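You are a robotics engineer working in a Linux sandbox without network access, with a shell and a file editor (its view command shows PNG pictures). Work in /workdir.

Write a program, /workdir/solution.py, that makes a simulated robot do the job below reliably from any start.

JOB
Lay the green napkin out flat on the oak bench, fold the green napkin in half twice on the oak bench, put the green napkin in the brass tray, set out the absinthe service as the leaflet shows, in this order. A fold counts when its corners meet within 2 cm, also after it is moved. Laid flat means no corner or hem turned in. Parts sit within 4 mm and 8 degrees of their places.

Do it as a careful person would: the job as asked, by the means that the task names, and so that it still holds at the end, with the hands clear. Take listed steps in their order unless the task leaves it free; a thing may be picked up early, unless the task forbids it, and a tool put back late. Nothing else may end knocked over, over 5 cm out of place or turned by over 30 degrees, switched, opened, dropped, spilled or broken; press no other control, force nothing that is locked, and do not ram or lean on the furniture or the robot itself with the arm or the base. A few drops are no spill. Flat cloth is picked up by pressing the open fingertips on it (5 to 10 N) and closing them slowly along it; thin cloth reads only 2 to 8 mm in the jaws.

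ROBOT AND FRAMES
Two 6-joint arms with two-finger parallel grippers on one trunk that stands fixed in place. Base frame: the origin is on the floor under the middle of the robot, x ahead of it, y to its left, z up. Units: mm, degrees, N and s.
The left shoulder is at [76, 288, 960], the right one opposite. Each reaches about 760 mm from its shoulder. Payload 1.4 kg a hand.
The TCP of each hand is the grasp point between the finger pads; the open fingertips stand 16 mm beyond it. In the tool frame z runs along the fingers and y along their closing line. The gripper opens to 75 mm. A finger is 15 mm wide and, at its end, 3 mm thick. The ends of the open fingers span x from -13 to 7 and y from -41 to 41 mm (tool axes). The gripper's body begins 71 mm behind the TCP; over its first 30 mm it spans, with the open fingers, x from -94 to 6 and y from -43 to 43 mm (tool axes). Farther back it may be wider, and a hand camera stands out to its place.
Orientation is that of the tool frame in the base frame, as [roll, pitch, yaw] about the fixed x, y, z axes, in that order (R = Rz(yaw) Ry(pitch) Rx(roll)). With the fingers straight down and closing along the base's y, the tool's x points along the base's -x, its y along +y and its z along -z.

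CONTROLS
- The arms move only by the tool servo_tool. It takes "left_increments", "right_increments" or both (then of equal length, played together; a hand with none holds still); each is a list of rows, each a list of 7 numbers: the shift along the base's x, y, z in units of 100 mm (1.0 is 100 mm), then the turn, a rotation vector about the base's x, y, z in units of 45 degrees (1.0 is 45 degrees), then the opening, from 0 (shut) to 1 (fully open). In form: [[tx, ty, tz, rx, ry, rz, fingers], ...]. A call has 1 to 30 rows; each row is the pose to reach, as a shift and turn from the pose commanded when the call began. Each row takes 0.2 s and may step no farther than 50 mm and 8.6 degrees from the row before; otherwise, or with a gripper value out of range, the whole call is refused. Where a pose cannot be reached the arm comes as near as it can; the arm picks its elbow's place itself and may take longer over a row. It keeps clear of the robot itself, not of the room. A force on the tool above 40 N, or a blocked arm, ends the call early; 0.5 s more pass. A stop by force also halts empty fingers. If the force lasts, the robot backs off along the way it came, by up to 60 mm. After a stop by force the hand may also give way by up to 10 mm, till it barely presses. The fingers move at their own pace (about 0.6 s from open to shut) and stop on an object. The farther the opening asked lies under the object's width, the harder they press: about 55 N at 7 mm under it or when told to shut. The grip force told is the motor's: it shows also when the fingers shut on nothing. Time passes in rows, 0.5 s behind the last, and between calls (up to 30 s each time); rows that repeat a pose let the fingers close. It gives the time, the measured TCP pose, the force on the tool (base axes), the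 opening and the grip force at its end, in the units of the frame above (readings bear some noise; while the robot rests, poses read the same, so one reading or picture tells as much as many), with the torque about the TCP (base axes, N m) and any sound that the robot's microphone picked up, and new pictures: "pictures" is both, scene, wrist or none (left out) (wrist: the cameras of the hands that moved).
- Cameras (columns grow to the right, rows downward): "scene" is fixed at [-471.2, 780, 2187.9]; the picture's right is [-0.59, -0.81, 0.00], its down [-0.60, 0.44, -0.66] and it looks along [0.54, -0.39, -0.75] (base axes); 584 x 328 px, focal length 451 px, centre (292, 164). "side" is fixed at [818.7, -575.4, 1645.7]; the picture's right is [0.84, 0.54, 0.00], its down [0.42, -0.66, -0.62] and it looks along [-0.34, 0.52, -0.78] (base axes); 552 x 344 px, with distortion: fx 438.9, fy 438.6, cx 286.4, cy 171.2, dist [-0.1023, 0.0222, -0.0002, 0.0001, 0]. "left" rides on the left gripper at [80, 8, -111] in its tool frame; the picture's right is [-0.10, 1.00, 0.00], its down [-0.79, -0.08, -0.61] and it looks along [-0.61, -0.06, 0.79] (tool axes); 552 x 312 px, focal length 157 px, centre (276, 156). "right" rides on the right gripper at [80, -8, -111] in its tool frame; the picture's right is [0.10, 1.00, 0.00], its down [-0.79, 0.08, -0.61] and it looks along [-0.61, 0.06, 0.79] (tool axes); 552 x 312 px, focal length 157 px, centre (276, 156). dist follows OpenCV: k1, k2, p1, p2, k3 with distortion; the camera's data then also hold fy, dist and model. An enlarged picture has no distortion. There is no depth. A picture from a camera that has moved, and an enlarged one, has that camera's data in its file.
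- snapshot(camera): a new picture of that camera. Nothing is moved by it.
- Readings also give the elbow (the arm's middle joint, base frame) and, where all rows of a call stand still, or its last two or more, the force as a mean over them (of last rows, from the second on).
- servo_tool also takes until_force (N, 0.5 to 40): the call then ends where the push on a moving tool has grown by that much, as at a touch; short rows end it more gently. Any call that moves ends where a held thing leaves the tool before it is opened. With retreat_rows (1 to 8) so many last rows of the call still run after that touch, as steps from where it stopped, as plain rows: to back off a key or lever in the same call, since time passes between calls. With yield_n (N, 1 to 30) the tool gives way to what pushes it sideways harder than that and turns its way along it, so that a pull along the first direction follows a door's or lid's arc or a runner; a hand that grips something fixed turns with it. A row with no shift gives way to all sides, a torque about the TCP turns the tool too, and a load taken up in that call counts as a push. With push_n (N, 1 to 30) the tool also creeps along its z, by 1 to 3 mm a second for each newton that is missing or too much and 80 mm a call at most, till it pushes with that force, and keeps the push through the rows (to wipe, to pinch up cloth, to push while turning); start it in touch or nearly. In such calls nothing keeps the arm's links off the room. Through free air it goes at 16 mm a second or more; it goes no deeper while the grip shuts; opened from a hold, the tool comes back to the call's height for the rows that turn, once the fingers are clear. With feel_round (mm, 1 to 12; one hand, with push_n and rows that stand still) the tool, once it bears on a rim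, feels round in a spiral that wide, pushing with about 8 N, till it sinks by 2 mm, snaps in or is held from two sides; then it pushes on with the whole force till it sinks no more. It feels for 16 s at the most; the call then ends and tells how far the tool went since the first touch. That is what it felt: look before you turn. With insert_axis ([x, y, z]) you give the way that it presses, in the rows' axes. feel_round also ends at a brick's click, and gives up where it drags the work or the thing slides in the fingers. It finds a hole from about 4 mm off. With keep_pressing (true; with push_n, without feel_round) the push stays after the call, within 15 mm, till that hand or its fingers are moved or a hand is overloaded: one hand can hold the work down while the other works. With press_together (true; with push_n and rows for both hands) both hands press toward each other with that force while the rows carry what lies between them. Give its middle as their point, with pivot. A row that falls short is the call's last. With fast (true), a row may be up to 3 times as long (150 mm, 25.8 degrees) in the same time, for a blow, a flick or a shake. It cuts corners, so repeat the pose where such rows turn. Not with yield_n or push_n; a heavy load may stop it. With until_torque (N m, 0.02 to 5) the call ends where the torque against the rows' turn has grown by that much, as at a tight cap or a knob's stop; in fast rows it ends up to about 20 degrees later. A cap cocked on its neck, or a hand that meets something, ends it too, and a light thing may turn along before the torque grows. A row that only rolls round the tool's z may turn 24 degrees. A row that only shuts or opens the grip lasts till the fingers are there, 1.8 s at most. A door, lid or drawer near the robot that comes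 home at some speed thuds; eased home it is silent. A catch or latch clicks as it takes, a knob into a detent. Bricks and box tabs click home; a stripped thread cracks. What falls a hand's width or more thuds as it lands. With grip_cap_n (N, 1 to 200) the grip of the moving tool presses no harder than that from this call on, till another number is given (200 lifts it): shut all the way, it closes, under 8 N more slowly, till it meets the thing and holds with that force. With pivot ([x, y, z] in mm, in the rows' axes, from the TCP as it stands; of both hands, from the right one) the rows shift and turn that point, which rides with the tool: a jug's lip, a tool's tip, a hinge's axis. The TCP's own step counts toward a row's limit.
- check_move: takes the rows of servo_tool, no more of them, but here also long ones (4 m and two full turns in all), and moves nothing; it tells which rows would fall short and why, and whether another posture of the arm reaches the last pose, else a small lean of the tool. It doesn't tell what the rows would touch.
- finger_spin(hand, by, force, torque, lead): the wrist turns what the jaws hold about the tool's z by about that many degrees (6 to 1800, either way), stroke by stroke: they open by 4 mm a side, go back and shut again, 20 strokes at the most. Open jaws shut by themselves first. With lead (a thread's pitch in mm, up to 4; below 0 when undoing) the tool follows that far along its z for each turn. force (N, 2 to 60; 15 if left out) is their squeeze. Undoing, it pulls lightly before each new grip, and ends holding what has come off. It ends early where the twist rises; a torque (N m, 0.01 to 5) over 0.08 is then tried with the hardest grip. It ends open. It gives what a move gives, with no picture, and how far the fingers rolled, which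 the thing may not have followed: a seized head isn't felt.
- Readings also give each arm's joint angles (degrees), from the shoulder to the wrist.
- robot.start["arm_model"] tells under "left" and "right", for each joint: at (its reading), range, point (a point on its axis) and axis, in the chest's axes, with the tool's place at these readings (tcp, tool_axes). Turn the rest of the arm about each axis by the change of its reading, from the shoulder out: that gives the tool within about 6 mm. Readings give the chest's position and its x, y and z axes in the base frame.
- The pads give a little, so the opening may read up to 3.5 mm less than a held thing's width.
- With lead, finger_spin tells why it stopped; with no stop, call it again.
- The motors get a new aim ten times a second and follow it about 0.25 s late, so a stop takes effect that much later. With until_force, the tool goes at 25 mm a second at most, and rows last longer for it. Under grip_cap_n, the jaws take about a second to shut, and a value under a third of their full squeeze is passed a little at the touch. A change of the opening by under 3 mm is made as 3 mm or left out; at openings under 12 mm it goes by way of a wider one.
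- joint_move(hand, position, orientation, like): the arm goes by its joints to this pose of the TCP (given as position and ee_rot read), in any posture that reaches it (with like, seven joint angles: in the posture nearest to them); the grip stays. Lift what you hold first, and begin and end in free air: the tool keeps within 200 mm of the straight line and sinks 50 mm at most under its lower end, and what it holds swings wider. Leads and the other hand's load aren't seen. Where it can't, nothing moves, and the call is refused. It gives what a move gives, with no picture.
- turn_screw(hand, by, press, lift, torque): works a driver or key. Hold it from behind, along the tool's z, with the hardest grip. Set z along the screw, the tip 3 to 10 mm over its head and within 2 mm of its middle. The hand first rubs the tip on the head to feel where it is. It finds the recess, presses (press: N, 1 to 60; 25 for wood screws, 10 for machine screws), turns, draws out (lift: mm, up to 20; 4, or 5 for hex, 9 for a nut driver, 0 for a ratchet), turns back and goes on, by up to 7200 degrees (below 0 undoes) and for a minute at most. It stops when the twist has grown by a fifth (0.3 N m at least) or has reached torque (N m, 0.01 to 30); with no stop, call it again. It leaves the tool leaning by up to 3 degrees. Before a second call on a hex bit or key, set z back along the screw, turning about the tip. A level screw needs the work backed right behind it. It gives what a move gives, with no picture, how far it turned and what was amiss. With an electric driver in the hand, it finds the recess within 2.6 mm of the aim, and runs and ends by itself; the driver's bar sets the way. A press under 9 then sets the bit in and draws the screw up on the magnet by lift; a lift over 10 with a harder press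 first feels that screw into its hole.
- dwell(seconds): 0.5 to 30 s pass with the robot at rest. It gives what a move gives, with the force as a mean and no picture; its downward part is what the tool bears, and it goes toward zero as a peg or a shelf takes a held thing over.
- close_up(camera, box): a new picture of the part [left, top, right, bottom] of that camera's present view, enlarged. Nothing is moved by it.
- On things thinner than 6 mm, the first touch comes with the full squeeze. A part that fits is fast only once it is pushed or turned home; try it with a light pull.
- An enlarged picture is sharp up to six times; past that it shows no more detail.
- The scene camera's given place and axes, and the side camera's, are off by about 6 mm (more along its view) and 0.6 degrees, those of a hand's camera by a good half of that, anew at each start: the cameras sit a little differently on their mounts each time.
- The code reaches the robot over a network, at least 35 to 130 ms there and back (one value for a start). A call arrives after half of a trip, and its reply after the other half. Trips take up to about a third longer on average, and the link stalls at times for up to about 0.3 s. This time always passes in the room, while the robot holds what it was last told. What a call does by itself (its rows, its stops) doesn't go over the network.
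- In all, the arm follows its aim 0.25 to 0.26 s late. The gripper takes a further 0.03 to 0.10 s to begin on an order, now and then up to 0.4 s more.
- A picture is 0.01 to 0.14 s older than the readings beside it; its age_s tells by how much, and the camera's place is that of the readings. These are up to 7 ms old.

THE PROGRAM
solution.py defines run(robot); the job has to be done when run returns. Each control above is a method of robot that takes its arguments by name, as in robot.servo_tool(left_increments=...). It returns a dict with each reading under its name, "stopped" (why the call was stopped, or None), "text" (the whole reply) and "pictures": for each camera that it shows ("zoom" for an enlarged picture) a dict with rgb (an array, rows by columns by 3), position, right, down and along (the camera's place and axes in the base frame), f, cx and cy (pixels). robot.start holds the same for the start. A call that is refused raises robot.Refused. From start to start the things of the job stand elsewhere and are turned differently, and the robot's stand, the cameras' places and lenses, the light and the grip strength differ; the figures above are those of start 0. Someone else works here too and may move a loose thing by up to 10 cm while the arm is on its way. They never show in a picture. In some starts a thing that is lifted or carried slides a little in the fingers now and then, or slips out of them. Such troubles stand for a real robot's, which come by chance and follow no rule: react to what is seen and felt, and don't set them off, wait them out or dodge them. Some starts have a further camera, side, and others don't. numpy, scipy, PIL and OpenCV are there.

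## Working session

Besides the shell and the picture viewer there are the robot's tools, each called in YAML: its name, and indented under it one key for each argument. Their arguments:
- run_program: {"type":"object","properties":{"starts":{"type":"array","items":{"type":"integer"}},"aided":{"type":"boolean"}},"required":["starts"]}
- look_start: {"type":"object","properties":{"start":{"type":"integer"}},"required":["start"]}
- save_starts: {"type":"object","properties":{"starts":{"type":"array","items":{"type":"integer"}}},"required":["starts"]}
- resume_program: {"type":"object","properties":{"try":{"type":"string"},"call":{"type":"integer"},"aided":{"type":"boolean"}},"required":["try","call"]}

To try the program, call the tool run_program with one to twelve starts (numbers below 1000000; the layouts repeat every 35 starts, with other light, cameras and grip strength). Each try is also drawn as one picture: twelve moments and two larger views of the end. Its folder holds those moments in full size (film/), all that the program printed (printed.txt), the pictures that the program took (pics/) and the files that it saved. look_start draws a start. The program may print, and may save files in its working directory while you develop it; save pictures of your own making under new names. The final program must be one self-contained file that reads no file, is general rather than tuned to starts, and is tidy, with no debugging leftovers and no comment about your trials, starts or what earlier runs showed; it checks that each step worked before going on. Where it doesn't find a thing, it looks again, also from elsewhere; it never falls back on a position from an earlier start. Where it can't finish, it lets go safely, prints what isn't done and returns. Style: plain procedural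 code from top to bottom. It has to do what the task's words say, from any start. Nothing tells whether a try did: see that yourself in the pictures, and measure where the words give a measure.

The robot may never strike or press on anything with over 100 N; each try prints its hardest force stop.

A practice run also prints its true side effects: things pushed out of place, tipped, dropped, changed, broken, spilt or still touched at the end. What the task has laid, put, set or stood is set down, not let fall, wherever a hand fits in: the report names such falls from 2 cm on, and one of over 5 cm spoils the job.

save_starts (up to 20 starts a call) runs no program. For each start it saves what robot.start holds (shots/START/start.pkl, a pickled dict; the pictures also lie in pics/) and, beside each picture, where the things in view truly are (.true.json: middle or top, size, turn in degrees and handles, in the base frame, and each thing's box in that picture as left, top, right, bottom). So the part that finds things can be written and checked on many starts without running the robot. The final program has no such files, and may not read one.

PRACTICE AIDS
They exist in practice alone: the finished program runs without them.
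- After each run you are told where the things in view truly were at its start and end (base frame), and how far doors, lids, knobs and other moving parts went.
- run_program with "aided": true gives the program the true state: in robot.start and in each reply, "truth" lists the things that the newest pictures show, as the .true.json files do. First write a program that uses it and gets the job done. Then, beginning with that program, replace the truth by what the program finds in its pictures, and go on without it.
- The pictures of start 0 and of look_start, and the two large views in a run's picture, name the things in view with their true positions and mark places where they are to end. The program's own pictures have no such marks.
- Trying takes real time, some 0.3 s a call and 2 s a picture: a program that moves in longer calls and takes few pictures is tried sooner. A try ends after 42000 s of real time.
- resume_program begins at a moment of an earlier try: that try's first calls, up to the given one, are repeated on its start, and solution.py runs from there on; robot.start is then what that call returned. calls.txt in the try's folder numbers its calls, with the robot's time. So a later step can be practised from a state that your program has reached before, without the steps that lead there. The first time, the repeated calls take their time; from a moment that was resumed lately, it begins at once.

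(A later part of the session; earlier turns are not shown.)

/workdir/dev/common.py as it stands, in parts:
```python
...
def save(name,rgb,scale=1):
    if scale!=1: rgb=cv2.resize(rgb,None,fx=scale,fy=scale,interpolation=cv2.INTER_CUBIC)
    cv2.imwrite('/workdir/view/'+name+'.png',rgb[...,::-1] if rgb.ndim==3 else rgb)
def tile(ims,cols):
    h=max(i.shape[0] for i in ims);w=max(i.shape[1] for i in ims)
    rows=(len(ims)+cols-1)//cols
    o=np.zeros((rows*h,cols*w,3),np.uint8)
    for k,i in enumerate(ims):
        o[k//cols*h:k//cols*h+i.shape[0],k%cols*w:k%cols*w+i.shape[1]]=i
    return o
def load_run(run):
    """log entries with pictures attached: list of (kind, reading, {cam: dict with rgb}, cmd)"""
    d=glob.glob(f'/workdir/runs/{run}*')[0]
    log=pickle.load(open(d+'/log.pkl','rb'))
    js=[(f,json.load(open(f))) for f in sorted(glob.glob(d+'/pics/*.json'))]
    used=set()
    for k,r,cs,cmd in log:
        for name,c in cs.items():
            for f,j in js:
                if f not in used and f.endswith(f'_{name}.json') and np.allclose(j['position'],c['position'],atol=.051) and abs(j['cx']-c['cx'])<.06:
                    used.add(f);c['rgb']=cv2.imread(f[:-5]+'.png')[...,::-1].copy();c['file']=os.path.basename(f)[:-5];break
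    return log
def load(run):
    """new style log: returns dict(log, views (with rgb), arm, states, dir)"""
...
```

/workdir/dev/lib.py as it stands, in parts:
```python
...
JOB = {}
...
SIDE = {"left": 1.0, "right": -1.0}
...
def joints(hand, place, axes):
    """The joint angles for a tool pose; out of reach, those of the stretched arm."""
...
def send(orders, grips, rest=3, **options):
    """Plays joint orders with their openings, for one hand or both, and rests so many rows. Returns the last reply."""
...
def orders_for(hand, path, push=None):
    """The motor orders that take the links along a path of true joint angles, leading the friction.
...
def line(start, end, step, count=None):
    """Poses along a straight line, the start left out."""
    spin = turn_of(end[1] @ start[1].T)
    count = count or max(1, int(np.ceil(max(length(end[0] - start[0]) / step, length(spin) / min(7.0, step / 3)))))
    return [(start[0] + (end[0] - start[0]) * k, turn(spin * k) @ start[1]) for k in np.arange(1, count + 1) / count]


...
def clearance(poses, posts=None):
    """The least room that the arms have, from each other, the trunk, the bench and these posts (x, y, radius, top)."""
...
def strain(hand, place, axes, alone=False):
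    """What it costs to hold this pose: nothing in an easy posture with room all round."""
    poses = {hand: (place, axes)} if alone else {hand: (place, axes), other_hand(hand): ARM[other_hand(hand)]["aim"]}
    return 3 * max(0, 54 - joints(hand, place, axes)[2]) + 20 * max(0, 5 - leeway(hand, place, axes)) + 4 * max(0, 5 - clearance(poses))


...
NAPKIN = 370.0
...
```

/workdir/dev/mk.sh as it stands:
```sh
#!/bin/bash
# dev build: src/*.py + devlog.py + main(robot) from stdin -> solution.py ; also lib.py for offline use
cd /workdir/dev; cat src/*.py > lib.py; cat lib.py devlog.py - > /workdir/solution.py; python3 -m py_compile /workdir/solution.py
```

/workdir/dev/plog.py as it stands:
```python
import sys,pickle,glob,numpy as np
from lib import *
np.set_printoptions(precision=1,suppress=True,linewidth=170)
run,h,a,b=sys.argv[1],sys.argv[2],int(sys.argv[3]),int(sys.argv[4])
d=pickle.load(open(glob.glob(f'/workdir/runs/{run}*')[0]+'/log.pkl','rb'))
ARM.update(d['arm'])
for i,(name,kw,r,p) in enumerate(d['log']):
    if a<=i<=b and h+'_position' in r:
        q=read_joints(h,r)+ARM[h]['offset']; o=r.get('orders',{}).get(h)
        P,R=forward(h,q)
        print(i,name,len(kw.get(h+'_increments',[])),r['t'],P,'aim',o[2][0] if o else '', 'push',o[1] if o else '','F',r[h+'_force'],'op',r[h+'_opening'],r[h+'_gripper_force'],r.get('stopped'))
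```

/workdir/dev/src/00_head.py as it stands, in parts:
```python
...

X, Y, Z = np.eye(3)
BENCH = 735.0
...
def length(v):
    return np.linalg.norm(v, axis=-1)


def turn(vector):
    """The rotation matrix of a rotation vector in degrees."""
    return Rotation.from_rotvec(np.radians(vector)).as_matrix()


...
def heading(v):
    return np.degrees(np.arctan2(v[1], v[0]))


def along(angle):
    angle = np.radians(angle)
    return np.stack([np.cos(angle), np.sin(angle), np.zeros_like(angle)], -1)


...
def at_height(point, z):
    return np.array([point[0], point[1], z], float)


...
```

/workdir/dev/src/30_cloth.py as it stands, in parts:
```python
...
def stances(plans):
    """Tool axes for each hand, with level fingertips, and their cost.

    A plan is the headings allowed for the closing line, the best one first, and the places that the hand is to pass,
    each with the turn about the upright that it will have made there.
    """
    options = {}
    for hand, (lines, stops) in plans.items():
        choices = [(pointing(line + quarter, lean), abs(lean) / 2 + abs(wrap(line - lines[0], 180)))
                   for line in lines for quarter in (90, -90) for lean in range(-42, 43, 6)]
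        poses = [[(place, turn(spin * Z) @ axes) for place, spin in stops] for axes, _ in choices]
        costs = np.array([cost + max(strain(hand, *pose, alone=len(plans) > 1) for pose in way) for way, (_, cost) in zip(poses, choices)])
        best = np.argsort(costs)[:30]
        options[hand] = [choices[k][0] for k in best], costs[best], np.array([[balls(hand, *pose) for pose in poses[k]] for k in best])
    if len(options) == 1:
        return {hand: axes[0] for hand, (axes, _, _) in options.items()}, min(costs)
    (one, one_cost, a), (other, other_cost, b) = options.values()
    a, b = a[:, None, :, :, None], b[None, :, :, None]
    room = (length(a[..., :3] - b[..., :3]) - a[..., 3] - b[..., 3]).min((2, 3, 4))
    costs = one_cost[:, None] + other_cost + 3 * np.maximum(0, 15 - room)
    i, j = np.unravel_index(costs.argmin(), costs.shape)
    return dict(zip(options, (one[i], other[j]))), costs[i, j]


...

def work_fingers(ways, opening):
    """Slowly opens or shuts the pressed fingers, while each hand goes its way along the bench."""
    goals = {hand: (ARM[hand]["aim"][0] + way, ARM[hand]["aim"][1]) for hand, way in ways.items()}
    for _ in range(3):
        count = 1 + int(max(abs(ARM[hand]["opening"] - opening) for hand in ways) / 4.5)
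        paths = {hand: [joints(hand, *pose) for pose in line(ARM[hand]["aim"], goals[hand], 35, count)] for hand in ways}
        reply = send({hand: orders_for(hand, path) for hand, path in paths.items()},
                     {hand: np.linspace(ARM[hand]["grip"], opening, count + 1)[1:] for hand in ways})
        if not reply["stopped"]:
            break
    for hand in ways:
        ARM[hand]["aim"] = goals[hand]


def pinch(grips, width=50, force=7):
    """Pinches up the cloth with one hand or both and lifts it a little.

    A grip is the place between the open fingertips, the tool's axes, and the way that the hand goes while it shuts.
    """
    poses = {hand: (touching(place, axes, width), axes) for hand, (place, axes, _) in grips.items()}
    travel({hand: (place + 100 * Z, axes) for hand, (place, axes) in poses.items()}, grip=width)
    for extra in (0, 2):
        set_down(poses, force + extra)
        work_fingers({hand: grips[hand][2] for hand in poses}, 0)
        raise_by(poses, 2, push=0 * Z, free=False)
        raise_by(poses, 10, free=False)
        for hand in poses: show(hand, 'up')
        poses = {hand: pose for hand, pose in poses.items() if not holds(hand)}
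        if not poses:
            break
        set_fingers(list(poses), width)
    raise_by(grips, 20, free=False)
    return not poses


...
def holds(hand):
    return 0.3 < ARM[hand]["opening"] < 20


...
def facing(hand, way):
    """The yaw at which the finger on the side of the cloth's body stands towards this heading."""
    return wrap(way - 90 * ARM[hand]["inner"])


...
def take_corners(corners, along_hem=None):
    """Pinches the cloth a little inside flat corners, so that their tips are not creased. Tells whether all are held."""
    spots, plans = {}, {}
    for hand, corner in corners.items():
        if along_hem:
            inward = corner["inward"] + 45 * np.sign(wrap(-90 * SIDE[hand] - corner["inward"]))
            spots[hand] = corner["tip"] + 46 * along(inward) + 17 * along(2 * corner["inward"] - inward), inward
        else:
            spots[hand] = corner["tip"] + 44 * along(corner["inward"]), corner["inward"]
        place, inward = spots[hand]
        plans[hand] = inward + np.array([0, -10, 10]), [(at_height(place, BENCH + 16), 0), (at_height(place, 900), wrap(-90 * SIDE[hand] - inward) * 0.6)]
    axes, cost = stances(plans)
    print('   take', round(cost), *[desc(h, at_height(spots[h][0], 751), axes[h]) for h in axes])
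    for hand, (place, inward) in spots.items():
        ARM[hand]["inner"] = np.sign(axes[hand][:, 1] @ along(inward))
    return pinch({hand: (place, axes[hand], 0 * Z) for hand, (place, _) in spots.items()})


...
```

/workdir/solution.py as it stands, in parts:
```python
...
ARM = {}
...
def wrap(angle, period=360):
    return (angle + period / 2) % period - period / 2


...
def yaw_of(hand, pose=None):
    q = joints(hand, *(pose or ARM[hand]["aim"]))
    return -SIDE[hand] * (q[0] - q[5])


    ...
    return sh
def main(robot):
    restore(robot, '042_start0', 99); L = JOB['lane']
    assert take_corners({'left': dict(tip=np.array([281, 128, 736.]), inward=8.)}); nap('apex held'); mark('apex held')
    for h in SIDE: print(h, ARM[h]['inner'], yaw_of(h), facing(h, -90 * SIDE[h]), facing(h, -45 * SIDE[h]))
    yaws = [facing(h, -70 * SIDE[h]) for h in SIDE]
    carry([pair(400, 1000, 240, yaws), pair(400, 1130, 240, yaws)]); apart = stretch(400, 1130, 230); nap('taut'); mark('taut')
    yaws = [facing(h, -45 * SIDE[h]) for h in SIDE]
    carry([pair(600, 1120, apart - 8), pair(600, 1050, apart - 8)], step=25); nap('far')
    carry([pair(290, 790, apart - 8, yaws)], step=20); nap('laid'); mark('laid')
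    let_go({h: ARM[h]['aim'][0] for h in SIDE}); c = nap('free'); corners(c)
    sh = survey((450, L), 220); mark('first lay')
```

```bash
cd /workdir/dev; python3 - <<'E'
s=open('src/30_cloth.py').read()
s=s.replace('''    return wrap(way - 90 * ARM[hand]["inner"])''','''    return np.clip(yaw_of(hand) + wrap(way - 90 * ARM[hand]["inner"] - yaw_of(hand)), -120, 120)''')
open('src/30_cloth.py','w').write(s)
t=open('/workdir/solution.py').read()
open('m_tmp.py','w').write(t[t.rindex('def main(robot)'):])
E
./mk.sh < m_tmp.py
```

```text
(no output)
```

resume_program:
  try: "042_start0"
  call: 99
  aided: true

```text
start 0: the program ran to its end; ended at 348 s after 47 calls; force stops 0; side effects: none; picture: runs/045_start0/film.png
truly, at the start (base frame, mm): green napkin middle [499.0, 104.0, 758.0], its own corners [[436.0, 115.0, 736.0], [488.0, -4.0, 736.0], [492.0, 109.0, 806.0], [510.0, 226.0, 736.0]], 18% lying open; oak bench top [587.0, 220.0, 735.0], turned -90.0 degrees; linen tray top [439.0, 413.0, 739.0], turned -93.0 degrees; walnut serving plank middle [515.0, -259.0, 766.0], turned -91.0 degrees; reservoir glass middle [247.0, -173.0, 789.0], turned 176.0 degrees; small carafe middle [411.0, -188.0, 800.0], turned -63.0 degrees; absinthe miniature middle [394.0, -285.0, 784.0], turned -148.0 degrees; dripper bowl middle [282.0, -248.0, 756.0], turned -173.0 degrees; absinthe sugar cube middle [304.0, -149.0, 752.0], turned -151.0 degrees; carafe stopper middle [294.0, -391.0, 759.0], turned 71.0 degrees; stirrer middle [369.0, -371.0, 803.0], turned -91.0 degrees; absinthe board middle [401.0, -258.0, 753.0], turned -91.0 degrees; brass tray middle [439.0, 413.0, 746.0], turned -93.0 degrees
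truly, at the end (base frame, mm): green napkin middle [466.0, -93.0, 751.0], its own corners [[554.0, -134.0, 747.0], [249.0, -171.0, 745.0], [587.0, -144.0, 738.0], [521.0, 10.0, 736.0]], 36% lying open; oak bench top [587.0, 220.0, 735.0], turned -90.0 degrees; linen tray top [398.0, 484.0, 739.0], turned -95.0 degrees; walnut serving plank middle [515.0, -259.0, 766.0], turned -91.0 degrees; reservoir glass middle [218.0, -177.0, 785.0], turned 160.0 degrees; small carafe middle [411.0, -188.0, 800.0], turned -63.0 degrees; absinthe miniature middle [394.0, -285.0, 784.0], turned -148.0 degrees; dripper bowl middle [282.0, -248.0, 756.0], turned -173.0 degrees; absinthe sugar cube middle [309.0, -199.0, 752.0], turned -163.0 degrees; carafe stopper middle [294.0, -391.0, 759.0], turned 71.0 degrees; stirrer middle [369.0, -371.0, 803.0], turned -91.0 degrees; brass tray middle [398.0, 484.0, 746.0], turned -95.0 degrees; absinthe board middle [401.0, -258.0, 753.0], turned -91.0 degrees
   take 0 left lean 0 body->-180 cam->98 q=[ 38.  35. 116.  29.  90. -44.]
   travel 2 3
!! call 107 stopped in row 3 (left hand): the held thing left the tool; the commanded pose is now the measured one []
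up #107 t=265.4 left p=[324.3 134.5 761.3] miss=[0. 0. 0.] r=0.0 F=[0.3, -0.4, -0.9] open=0.7 gf=0.1
apex held #109 [[286, 122, 736], [546, -68, 754], [626, 161, 736], [526, 321, 736]] 0.66 785.0
== mark apex held call 109 t=267.1 real 80
left 1.0 -82.1418190250273 -120.0 -120.0
right 1.0 -1.6431388347371438 1.4210854715202004e-14 -44.999999999999986
   stretch 255 254 0.7 1.8
   stretch 280 279 0.7 1.8
   stretch 305 303 0.7 1.8
   stretch 330 329 0.7 1.8
   stretch 355 353 0.7 1.8
   stretch 380 379 0.7 1.8
   stretch 405 400 0.7 1.8
   stretch 430 428 0.7 1.8
   stretch 455 454 0.7 1.8
   stretch 480 477 0.7 1.8
   stretch 505 503 0.7 1.8
taut #122 [[406, -135, 821], [387, -130, 1098], [488, -158, 814], [411, 40, 736]] 0.19 1133.0
== mark taut call 122 t=291.4 real 146
far #124 [[614, -126, 745], [598, -127, 1016], [671, -164, 742], [546, 0, 736]] 0.13 1052.0
laid #126 [[562, -134, 745], [259, -131, 769], [592, -143, 737], [531, 6, 736]] 0.33 797.0
== mark laid call 126 t=301.4 real 179
free #134 [[554, -134, 747], [249, -171, 745], [587, -144, 738], [521, 10, 736]] 0.36 782.0
   sides [148. 307. 339. 168.] diag [ 36. 327.] h [11.  9.  2.  0.]
== mark first lay call 146 t=347.5 real 264
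```

```bash
cd /workdir/dev; cat > both.py <<'E'
import sys
from common import *
# both.py run cols scale : side pictures (cropped) + outline overlays
run=sys.argv[1];cols=int(sys.argv[2]);sc=float(sys.argv[3])
d=glob.glob(f'/workdir/runs/{run}*')[0]
ims=[]
for f in sorted(glob.glob(d+'/pics/*side.png')):
    if os.path.basename(f).startswith('000'): continue
    im=cv2.imread(f)[10:310,110:450,::-1].copy(); im=cv2.resize(im,None,fx=sc,fy=sc,interpolation=cv2.INTER_CUBIC)
    cv2.putText(im,os.path.basename(f)[:-9],(3,14),0,.5,(255,255,0),1);ims.append(im)
for f in sorted(glob.glob(d+'/o*.png')):
    ims.append(cv2.resize(cv2.imread(f)[...,::-1],(int(340*sc),int(300*sc)),interpolation=cv2.INTER_AREA))
if len(sys.argv)>4: ims=eval('ims['+sys.argv[4]+']')
save('z',tile(ims,cols));print(len(ims))
E
python3 both.py 045 3 1.1
```

```text
6
```

View /workdir/view/z.png

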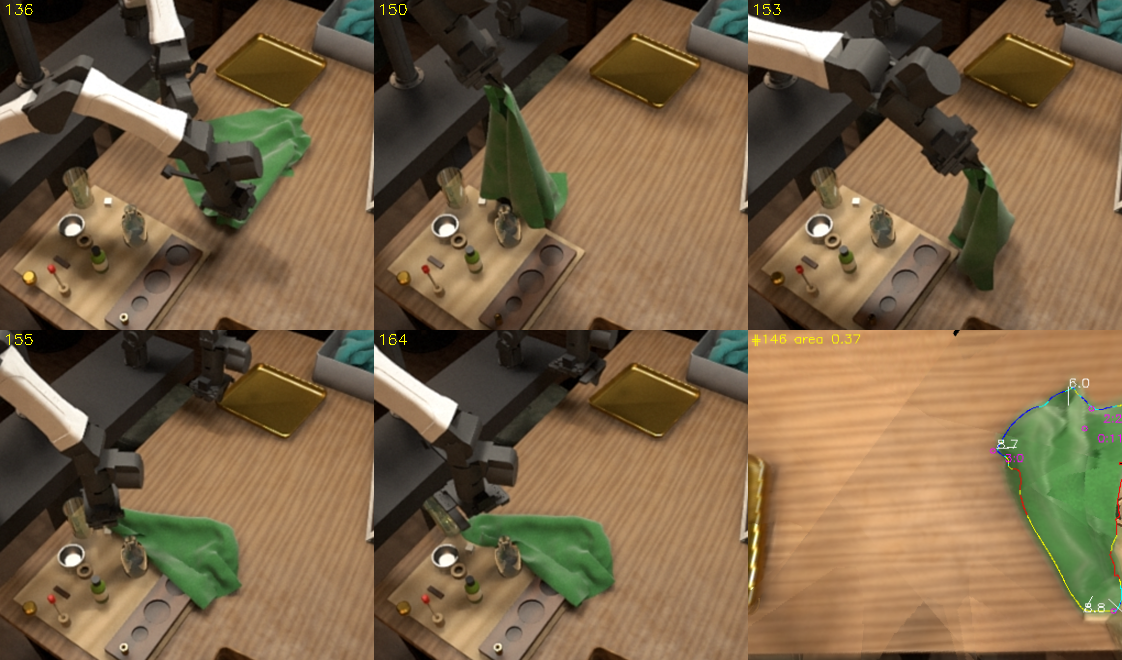

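```bash
cd /workdir/dev; python3 plog.py 045 left 4 9;  python3 plog.py 044 left 5 14 | cut -c1-200; python3 - <<'E'
from common import *
ims=[cv2.imread(f'/workdir/runs/044_start0/pics/{n}_zoom.png')[...,::-1][:,40:400] for n in (133,135,137,139)]
ims=[np.clip(255*(im/255.)**0.55,0,255).astype(np.uint8) for im in ims]
save('z',tile(ims,4))
E
```

```text
4 servo_tool 8 251.8 [325.1 135.9 753.4] aim [324.3 136.1 752. ] push [0. 0. 0.] F [0.3, -0.5, 1.2] op 50.6 0.0 None
5 servo_tool 6 253.6 [325.  135.4 752.6] aim [324.3 136.1 751. ] push [-0. -0. -7.] F [-2.3, 0.7, 8.6] op 50.6 0.1 None
6 servo_tool 15 262.1 [322.4 134.4 752.3] aim [324.3 136.1 751. ] push [-0. -0. -7.] F [0.2, -0.8, 13.7] op 1.3 4.0 None
7 servo_tool 6 263.9 [324.5 136.5 754.5] aim [324.3 136.1 753. ] push [0. 0. 0.] F [0.1, -1.8, -0.3] op 0.7 0.2 None
8 servo_tool 6 265.4 [325.7 134.  763.1] aim [324.3 136.1 763. ] push [0. 0. 0.] F [0.3, -0.4, -0.9] op 0.7 0.1 stopped in row 3 (left hand): the held thing left the tool; the commanded pose is now the measured one
9 servo_tool 6 267.1 [328.4 131.7 784. ] aim [324.3 134.5 781.3] push [0. 0. 0.] F [0.1, -0.4, -0.9] op 0.7 0.1 None
5 servo_tool 6 253.2 [325.7 134.8 752.6] aim [324.3 136.1 751. ] push [-0. -0. -7.] F [-2.2, 1.9, 8.1] op 49.7 0.0 None
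6 servo_tool 5 255.0 [324.7 133.4 752.4] aim [324.3 136.1 751. ] push [-0. -0. -7.] F [1.6, -1.4, 13.2] op 37.0 0.8 None
8 servo_tool 5 257.0 [323.8 134.3 752.2] aim [324.3 136.1 751. ] push [-0. -0. -7.] F [-0.5, -1.3, 15.4] op 24.4 1.3 None
10 servo_tool 5 258.6 [324.1 135.6 752.3] aim [324.3 136.1 751. ] push [-0. -0. -7.] F [-1.7, -1.7, 12.7] op 12.3 2.3 None
12 servo_tool 6 265.3 [324.1 135.4 752.3] aim [324.3 136.1 751. ] push [-0. -0. -7.] F [-1.1, -1.1, 12.2] op 3.3 5.8 None
14 servo_tool 11 268.1 [334.2 137.  753.3] aim [324.3 136.1 751. ] push [-0. -0. -7.] F [1.6, -1.0, 12.9] op 49.9 0.0 None
```

View /workdir/view/z.png

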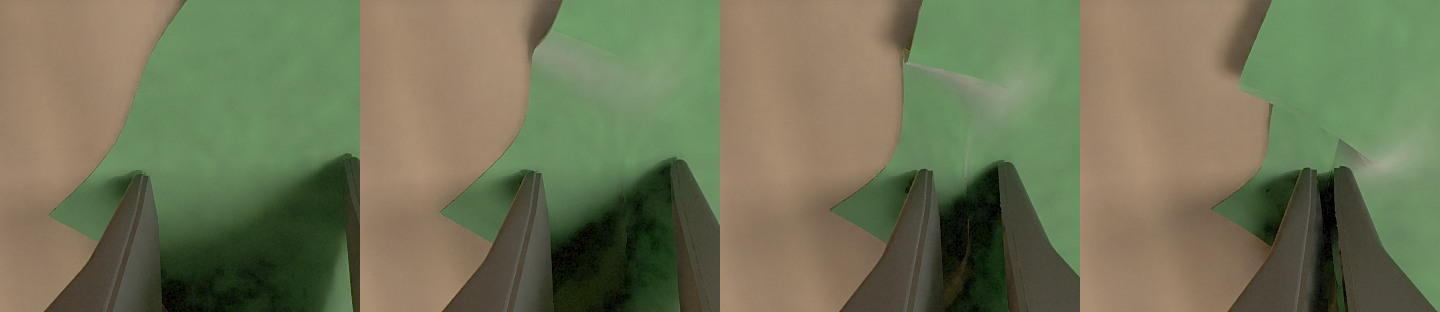

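```bash
cd /workdir/dev; python3 - <<'E'
s=open('src/30_cloth.py').read()
old=s[s.index('def work_fingers'):s.index('def pinch(')]
new='''def work_fingers(ways, opening):
    """Slowly opens or shuts the pressed fingers, while each hand goes its way along the bench. The last 13 mm go in one step."""
    goals = {hand: (ARM[hand]["aim"][0] + way, ARM[hand]["aim"][1]) for hand, way in ways.items()}
    for _ in range(3):
        count = 1 + int(max(abs(ARM[hand]["opening"] - opening) for hand in ways) / 5)
        paths = {hand: [joints(hand, *pose) for pose in line(ARM[hand]["aim"], goals[hand], 35, count)] for hand in ways}
        grips = {hand: np.linspace(ARM[hand]["grip"], opening, count + 1)[1:] for hand in ways}
        reply = send({hand: orders_for(hand, path) for hand, path in paths.items()},
                     {hand: np.where(grip < 13, 13 * (opening > 0), grip) for hand, grip in grips.items()})
        if not reply["stopped"]:
            break
    for hand in ways:
        ARM[hand]["aim"] = goals[hand]


'''
s=s.replace(old,new)
s=s.replace('''return 0.3 < ARM[hand]["opening"] < 20''','''return 0.5 < ARM[hand]["opening"] < 20 and JOB["reply"][hand + "_gripper_force"] > 20''')
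open('src/30_cloth.py','w').write(s)
E
sed -i 's/apart = stretch(400, 1130, 230)/assert holds("left"); apart = stretch(400, 1130, 230)/' m_tmp.py; ./mk.sh < m_tmp.py
```

```text
(no output)
```

resume_program:
  try: "042_start0"
  call: 99
  aided: true

```text
start 0: the program ran to its end; ended at 350 s after 47 calls; force stops 0; side effects: none; picture: runs/046_start0/film.png
truly, at the start (base frame, mm): green napkin middle [499.0, 104.0, 758.0], its own corners [[436.0, 115.0, 736.0], [488.0, -4.0, 736.0], [492.0, 109.0, 806.0], [510.0, 226.0, 736.0]], 18% lying open; oak bench top [587.0, 220.0, 735.0], turned -90.0 degrees; linen tray top [439.0, 413.0, 739.0], turned -93.0 degrees; walnut serving plank middle [515.0, -259.0, 766.0], turned -91.0 degrees; reservoir glass middle [247.0, -173.0, 789.0], turned 176.0 degrees; small carafe middle [411.0, -188.0, 800.0], turned -63.0 degrees; absinthe miniature middle [394.0, -285.0, 784.0], turned -148.0 degrees; dripper bowl middle [282.0, -248.0, 756.0], turned -173.0 degrees; absinthe sugar cube middle [304.0, -149.0, 752.0], turned -151.0 degrees; carafe stopper middle [294.0, -391.0, 759.0], turned 71.0 degrees; stirrer middle [369.0, -371.0, 803.0], turned -91.0 degrees; absinthe board middle [401.0, -258.0, 753.0], turned -91.0 degrees; brass tray middle [439.0, 413.0, 746.0], turned -93.0 degrees
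truly, at the end (base frame, mm): green napkin middle [404.0, 108.0, 736.0], its own corners [[214.0, 289.0, 736.0], [221.0, -82.0, 736.0], [592.0, -64.0, 738.0], [584.0, 296.0, 736.0]], 97% lying open; oak bench top [587.0, 220.0, 735.0], turned -90.0 degrees; linen tray top [399.0, 484.0, 739.0], turned -95.0 degrees; walnut serving plank middle [515.0, -259.0, 766.0], turned -91.0 degrees; reservoir glass middle [247.0, -173.0, 789.0], turned 176.0 degrees; small carafe middle [411.0, -188.0, 800.0], turned -63.0 degrees; absinthe miniature middle [394.0, -285.0, 784.0], turned -148.0 degrees; dripper bowl middle [282.0, -248.0, 756.0], turned -173.0 degrees; absinthe sugar cube middle [304.0, -149.0, 752.0], turned -151.0 degrees; carafe stopper middle [294.0, -391.0, 759.0], turned 71.0 degrees; stirrer middle [369.0, -371.0, 803.0], turned -91.0 degrees; brass tray middle [399.0, 484.0, 746.0], turned -95.0 degrees; absinthe board middle [401.0, -258.0, 753.0], turned -91.0 degrees
   take 0 left lean 0 body->-180 cam->98 q=[ 38.  35. 116.  29.  90. -44.]
   travel 2 3
up #107 t=260.8 left p=[326.  134.4 764.2] miss=[ 1.7 -1.7  1.2] r=0.2 F=[0.4, -0.2, -2.0] open=0.0 gf=42.0
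up #114 t=280.3 left p=[326.  134.3 764.6] miss=[ 1.7 -1.8  1.6] r=0.3 F=[0.0, 0.7, -1.5] open=1.8 gf=55.0
apex held #116 [[325, 124, 752], [546, -68, 754], [625, 161, 736], [512, 320, 736]] 0.65 785.0
== mark apex held call 116 t=282.1 real 118
left 1.0 -82.0 -120.0 -120.0
right 1.0 -1.6431388347371438 1.4210854715202004e-14 -44.999999999999986
   stretch 255 254 1.8 1.8
   stretch 280 281 1.8 1.8
   stretch 305 302 1.8 1.8
   stretch 330 314 1.8 1.8
taut #122 [[415, 268, 1098], [399, -28, 1088], [446, -35, 803], [402, 313, 819]] 0.14 1129.0
== mark taut call 122 t=293.9 real 157
far #124 [[617, 261, 1018], [610, -28, 1006], [630, -54, 736], [596, 300, 739]] 0.13 1049.0
laid #126 [[291, 267, 759], [267, -36, 758], [608, -45, 738], [597, 314, 736]] 0.87 789.0
== mark laid call 126 t=304.1 real 194
free #134 [[214, 289, 736], [221, -82, 736], [592, -64, 738], [584, 296, 736]] 0.97 745.0
   sides [370. 371. 371. 360.] diag [517. 524.] h [0. 0. 2. 0.]
== mark first lay call 146 t=349.5 real 260
```

```bash
cd /workdir/dev; python3 both.py 046 3 1.1
```

```text
6
```

View /workdir/view/z.png

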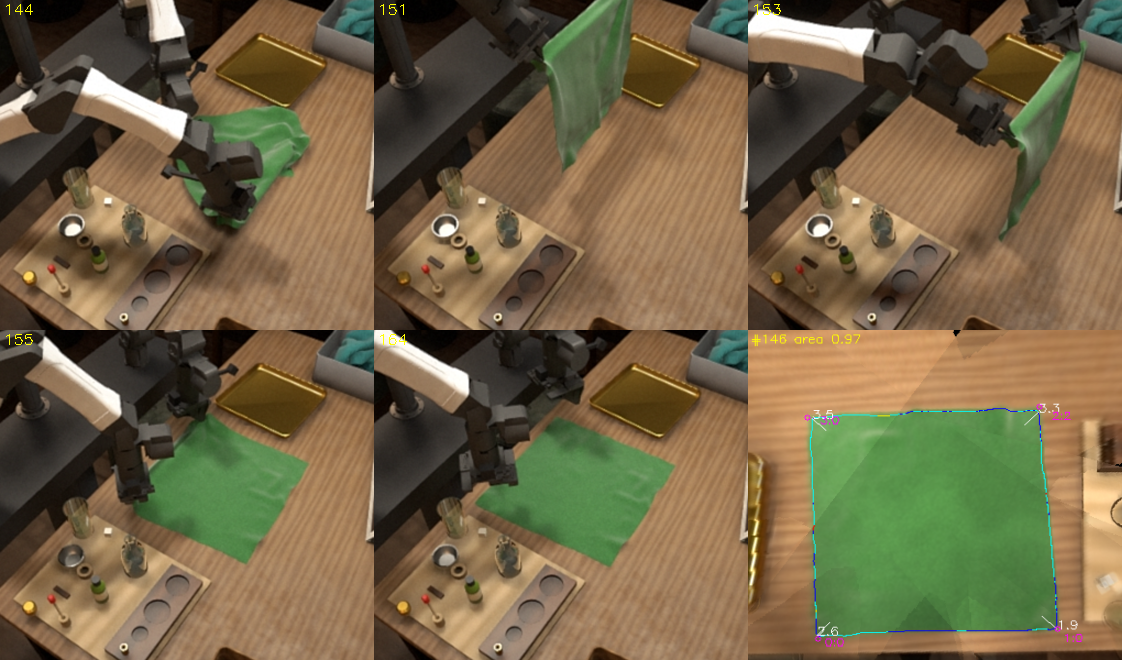

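```bash
cd /workdir/dev
python3 - <<'E'
s=open('src/30_cloth.py').read()
s=s.replace('''    each with the turn about the upright that it will have made there.''','''    each with the turn that it will have made there.''')
s=s.replace('''[(place, turn(spin * Z) @ axes) for place, spin in stops]''','''[(place, spin @ axes) for place, spin in stops]''')
s=s.replace('''[(at_height(place, BENCH + 16), 0), (at_height(place, 900), wrap(-90 * SIDE[hand] - inward) * 0.6)]''','''[(at_height(place, BENCH + 16), STILL), (at_height(place, 900), turn(0.6 * wrap(-90 * SIDE[hand] - inward) * Z))]''')
open('src/30_cloth.py','w').write(s)
s=open('src/00_head.py').read()
s=s.replace('''X, Y, Z = np.eye(3)''','''X, Y, Z = STILL = np.eye(3)''')
open('src/00_head.py','w').write(s)
E
cat > src/35_fold.py <<'E'


# ---------------------------------------------------------------- folding

def fold_course(spots, middle, crease, back, width, tilt):
    """The places that each hand passes in a fold, with its turns there.

    The cloth is pinched at `spots`, hung up, and laid with its middle at `middle`, its crease along the heading `crease`
    and its free edges towards `back` (1 for the far side, -1 for the near one).
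    """
    half, hanging = length(spots["left"] - spots["right"]) / 2, (NAPKIN - width) / 2
    swivel = wrap(crease - heading(spots["left"] - spots["right"]))
    trail, start = back * along(crease - 90), (spots["left"] + spots["right"]) / 2
    end = middle - trail * (NAPKIN / 4 - width / 2)
    stops = [(start, 0, 0, 0), (start, hanging + 25, 0, 0), ((start + end + 1.25 * hanging * trail) / 2, hanging + 25, 0.5, 0),
             (end + 1.25 * hanging * trail, hanging + 10, 1, 0), (end + 1.05 * hanging * trail, hanging - 20, 1, 0.3), (end + 0.15 * hanging * trail, 18, 1, 1), (end, 10, 1, 1)]
    return {hand: [(at_height(place + side * half * along(crease + (share - 1) * swivel), BENCH + 16 + height),
                    turn(lean * tilt * np.cross(trail, Z)) @ turn(share * swivel * Z)) for place, height, share, lean in stops] for hand, side in SIDE.items()}


def fold_stances(course):
    line = heading(course["left"][0][0] - course["right"][0][0]) + 90
    return stances({hand: ([line], stops) for hand, stops in course.items()})
E
./mk.sh <<'E'
def main(robot): pass
E
cat t4.py | head -20; cat > t17.py <<'E'
from t4 import *
import pickle,time
d=pickle.load(open('/workdir/runs/046_start0/log.pkl','rb')); ARM.update(d['arm']); JOB.update(d['states'][146][2])
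c=np.array([(210,291,736),(221,-80,736),(592,-53,736),(575,307,736.)])
spots={'left':(c[0]+c[3])/2-15*Y,'right':(c[1]+c[2])/2+15*Y}
for crease in (130,140,150,160):
  for back in (1,-1):
    row=[]
    for mid in [(400,125),(440,125),(480,125),(440,165),(400,85)]:
        mid=np.array([*mid,736.]); t=time.time()
        R,c1=fold_stances(fold_course(spots,mid,crease,back,50,20))
        s2={h:mid+sd*76*along(crease-90) for h,sd in SIDE.items()}
        R,c2=fold_stances(fold_course(s2,np.array([420,100,736.]),90,1,70,20))
        row.append(f'{c1:5.0f}/{c2:<4.0f}')
    print(crease,back,*row,round(time.time()-t,1))
E
python3 t17.py
```

```text
import sys,time
from common import *
import lib
from lib import *
np.set_printoptions(precision=2,suppress=True,linewidth=170)
def reset(L,sel):
    ARM.clear();ARM.update({h:dict(a) for h,a in L['arm'].items()})
    for a in ARM.values(): a['offset']=np.zeros(6);a['mount_error']=np.zeros(6)
    vs=[dict(L['views'][i],play=np.zeros(6)) for i in sel]
    for v in vs: update_view(v)
    return vs
def dbg(n,m,P):
    if not VERB: return
    s=f'{n} n={len(m)} med={np.median(m):.2f} '+' '.join(str(np.r_[a["offset"],a["mount_error"][:3]]) for a in ARM.values())
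    print(s)
    if P is not None and n==2: dbg.h=np.histogram(P[:,2][P[:,2]!=735],np.arange(726.5,752,1))[0]
lib.DEBUG=dbg
if __name__=='__main__':
  VERB=len(sys.argv)==2
  for n in sys.argv[1:]:
130 1   404/497    391/727    383/799    375/646    427/520  0.8
130 -1   444/497    427/727    422/799    476/646    425/520  0.9
140 1   419/425    405/581    392/768    391/562    454/425  0.8
140 -1   375/425    375/581    372/768    375/562    372/425  0.8
150 1   428/404    413/447    399/699    400/451    440/397  0.8
150 -1   369/404    369/447    369/699    369/451    369/397  0.8
160 1   428/394    411/397    394/484    404/404    435/394  0.8
160 -1   367/394    369/397    434/484    462/404    367/394  0.8
```

```bash
cd /workdir/dev; cat > t18.py <<'E'
from t4 import *
import pickle,time
d=pickle.load(open('/workdir/runs/046_start0/log.pkl','rb')); ARM.update(d['arm']); JOB.update(d['states'][146][2])
def dbg(course):
    R,c=fold_stances(course); print('cost',c)
    for k in range(len(course['left'])):
        P={h:(course[h][k][0],course[h][k][1]@R[h]) for h in SIDE}
        print(*[f"{P[h][0].round()} q={joints(h,*P[h]).round()} s={strain(h,*P[h],True):.0f} |" for h in SIDE],round(clearance(P)))
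c=np.array([(210,291,736),(221,-80,736),(592,-53,736),(575,307,736.)])
spots={'left':(c[0]+c[3])/2-15*Y,'right':(c[1]+c[2])/2+15*Y}
if __name__=='__main__':
  mid=np.array([400,125,736.])
  dbg(fold_course(spots,mid,150,-1,50,20))
  s2={h:mid+sd*76*along(150-90) for h,sd in SIDE.items()}
  dbg(fold_course(s2,np.array([420,100,736.]),90,1,70,20))
E
python3 t18.py
```

```text
cost 368.9814118462766
[392. 284. 751.] q=[ 10.  35. 117.  29.  90. -77.] s=0 | [407. -52. 751.] q=[ 35.  49.  88.  50. 100. 123.] s=226 | 18
[392. 284. 936.] q=[ 10.  15.  97.  68.  90. -77.] s=0 | [407. -52. 936.] q=[ 35.  37.  65.  85. 100. 123.] s=226 | 101
[280. 207. 936.] q=[ 28.   2. 113.  65.  90. -30.] s=0 | [454. -80. 936.] q=[ 28.  43.  54.  82. 102.  87.] s=0 | 96
[188.  94. 921.] q=[ 54.   4. 114.  62.  90.  24.] s=0 | [479. -74. 921.] q=[ 28.  50.  45.  78. 100.  57.] s=27 | 53
[204. 122. 891.] q=[ 44.   2. 123.  53.  84.  14.] s=0 | [495. -46. 891.] q=[ 30.  71.  14.  95. 103.  60.] s=363 | 37
[276. 247. 769.] q=[  5.  27. 129.  33.  72. -26.] s=0 | [567.  79. 769.] q=[ 38.  86.  14.  94. 109.  68.] s=363 | 25
[288. 267. 761.] q=[  1.  30. 126.  34.  73. -30.] s=0 | [579. 100. 761.] q=[ 39.  87.  14.  93. 108.  69.] s=363 | 17
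cost 403.7431649246585
[438. 191. 751.] q=[ 2. 57. 82. 53. 69. 60.] s=0 | [362.  59. 751.] q=[ 50.  56.  75.  37.  88. -10.] s=0 | 11
[438. 191. 926.] q=[ 2. 42. 67. 83. 69. 60.] s=0 | [362.  59. 926.] q=[ 50.  47.  51.  71.  88. -10.] s=10 | 25
[495. 186. 926.] q=[ 1. 49. 55. 82. 67. 75.] s=0 | [455.  39. 926.] q=[ 41.  67.  14.  89.  83. -33.] s=363 | 25
[550. 176. 911.] q=[ 2. 55. 46. 77. 66. 92.] s=23 | [550.  24. 911.] q=[ 34.  71.  14.  89.  80. -55.] s=363 | 25
[520. 176. 881.] q=[ 2. 42. 78. 53. 66. 92.] s=0 | [520.  24. 881.] q=[ 37.  72.  14.  82.  84. -53.] s=363 | 25
[385. 176. 769.] q=[  3.  28. 140. -10.  67.  93.] s=0 | [385.  24. 769.] q=[ 51.  43.  99.  16.  98. -42.] s=0 | 18
[362. 176. 761.] q=[  4.  28. 146. -15.  67.  94.] s=0 | [362.  24. 761.] q=[ 54.  42. 103.  13.  98. -40.] s=0 | 10
```

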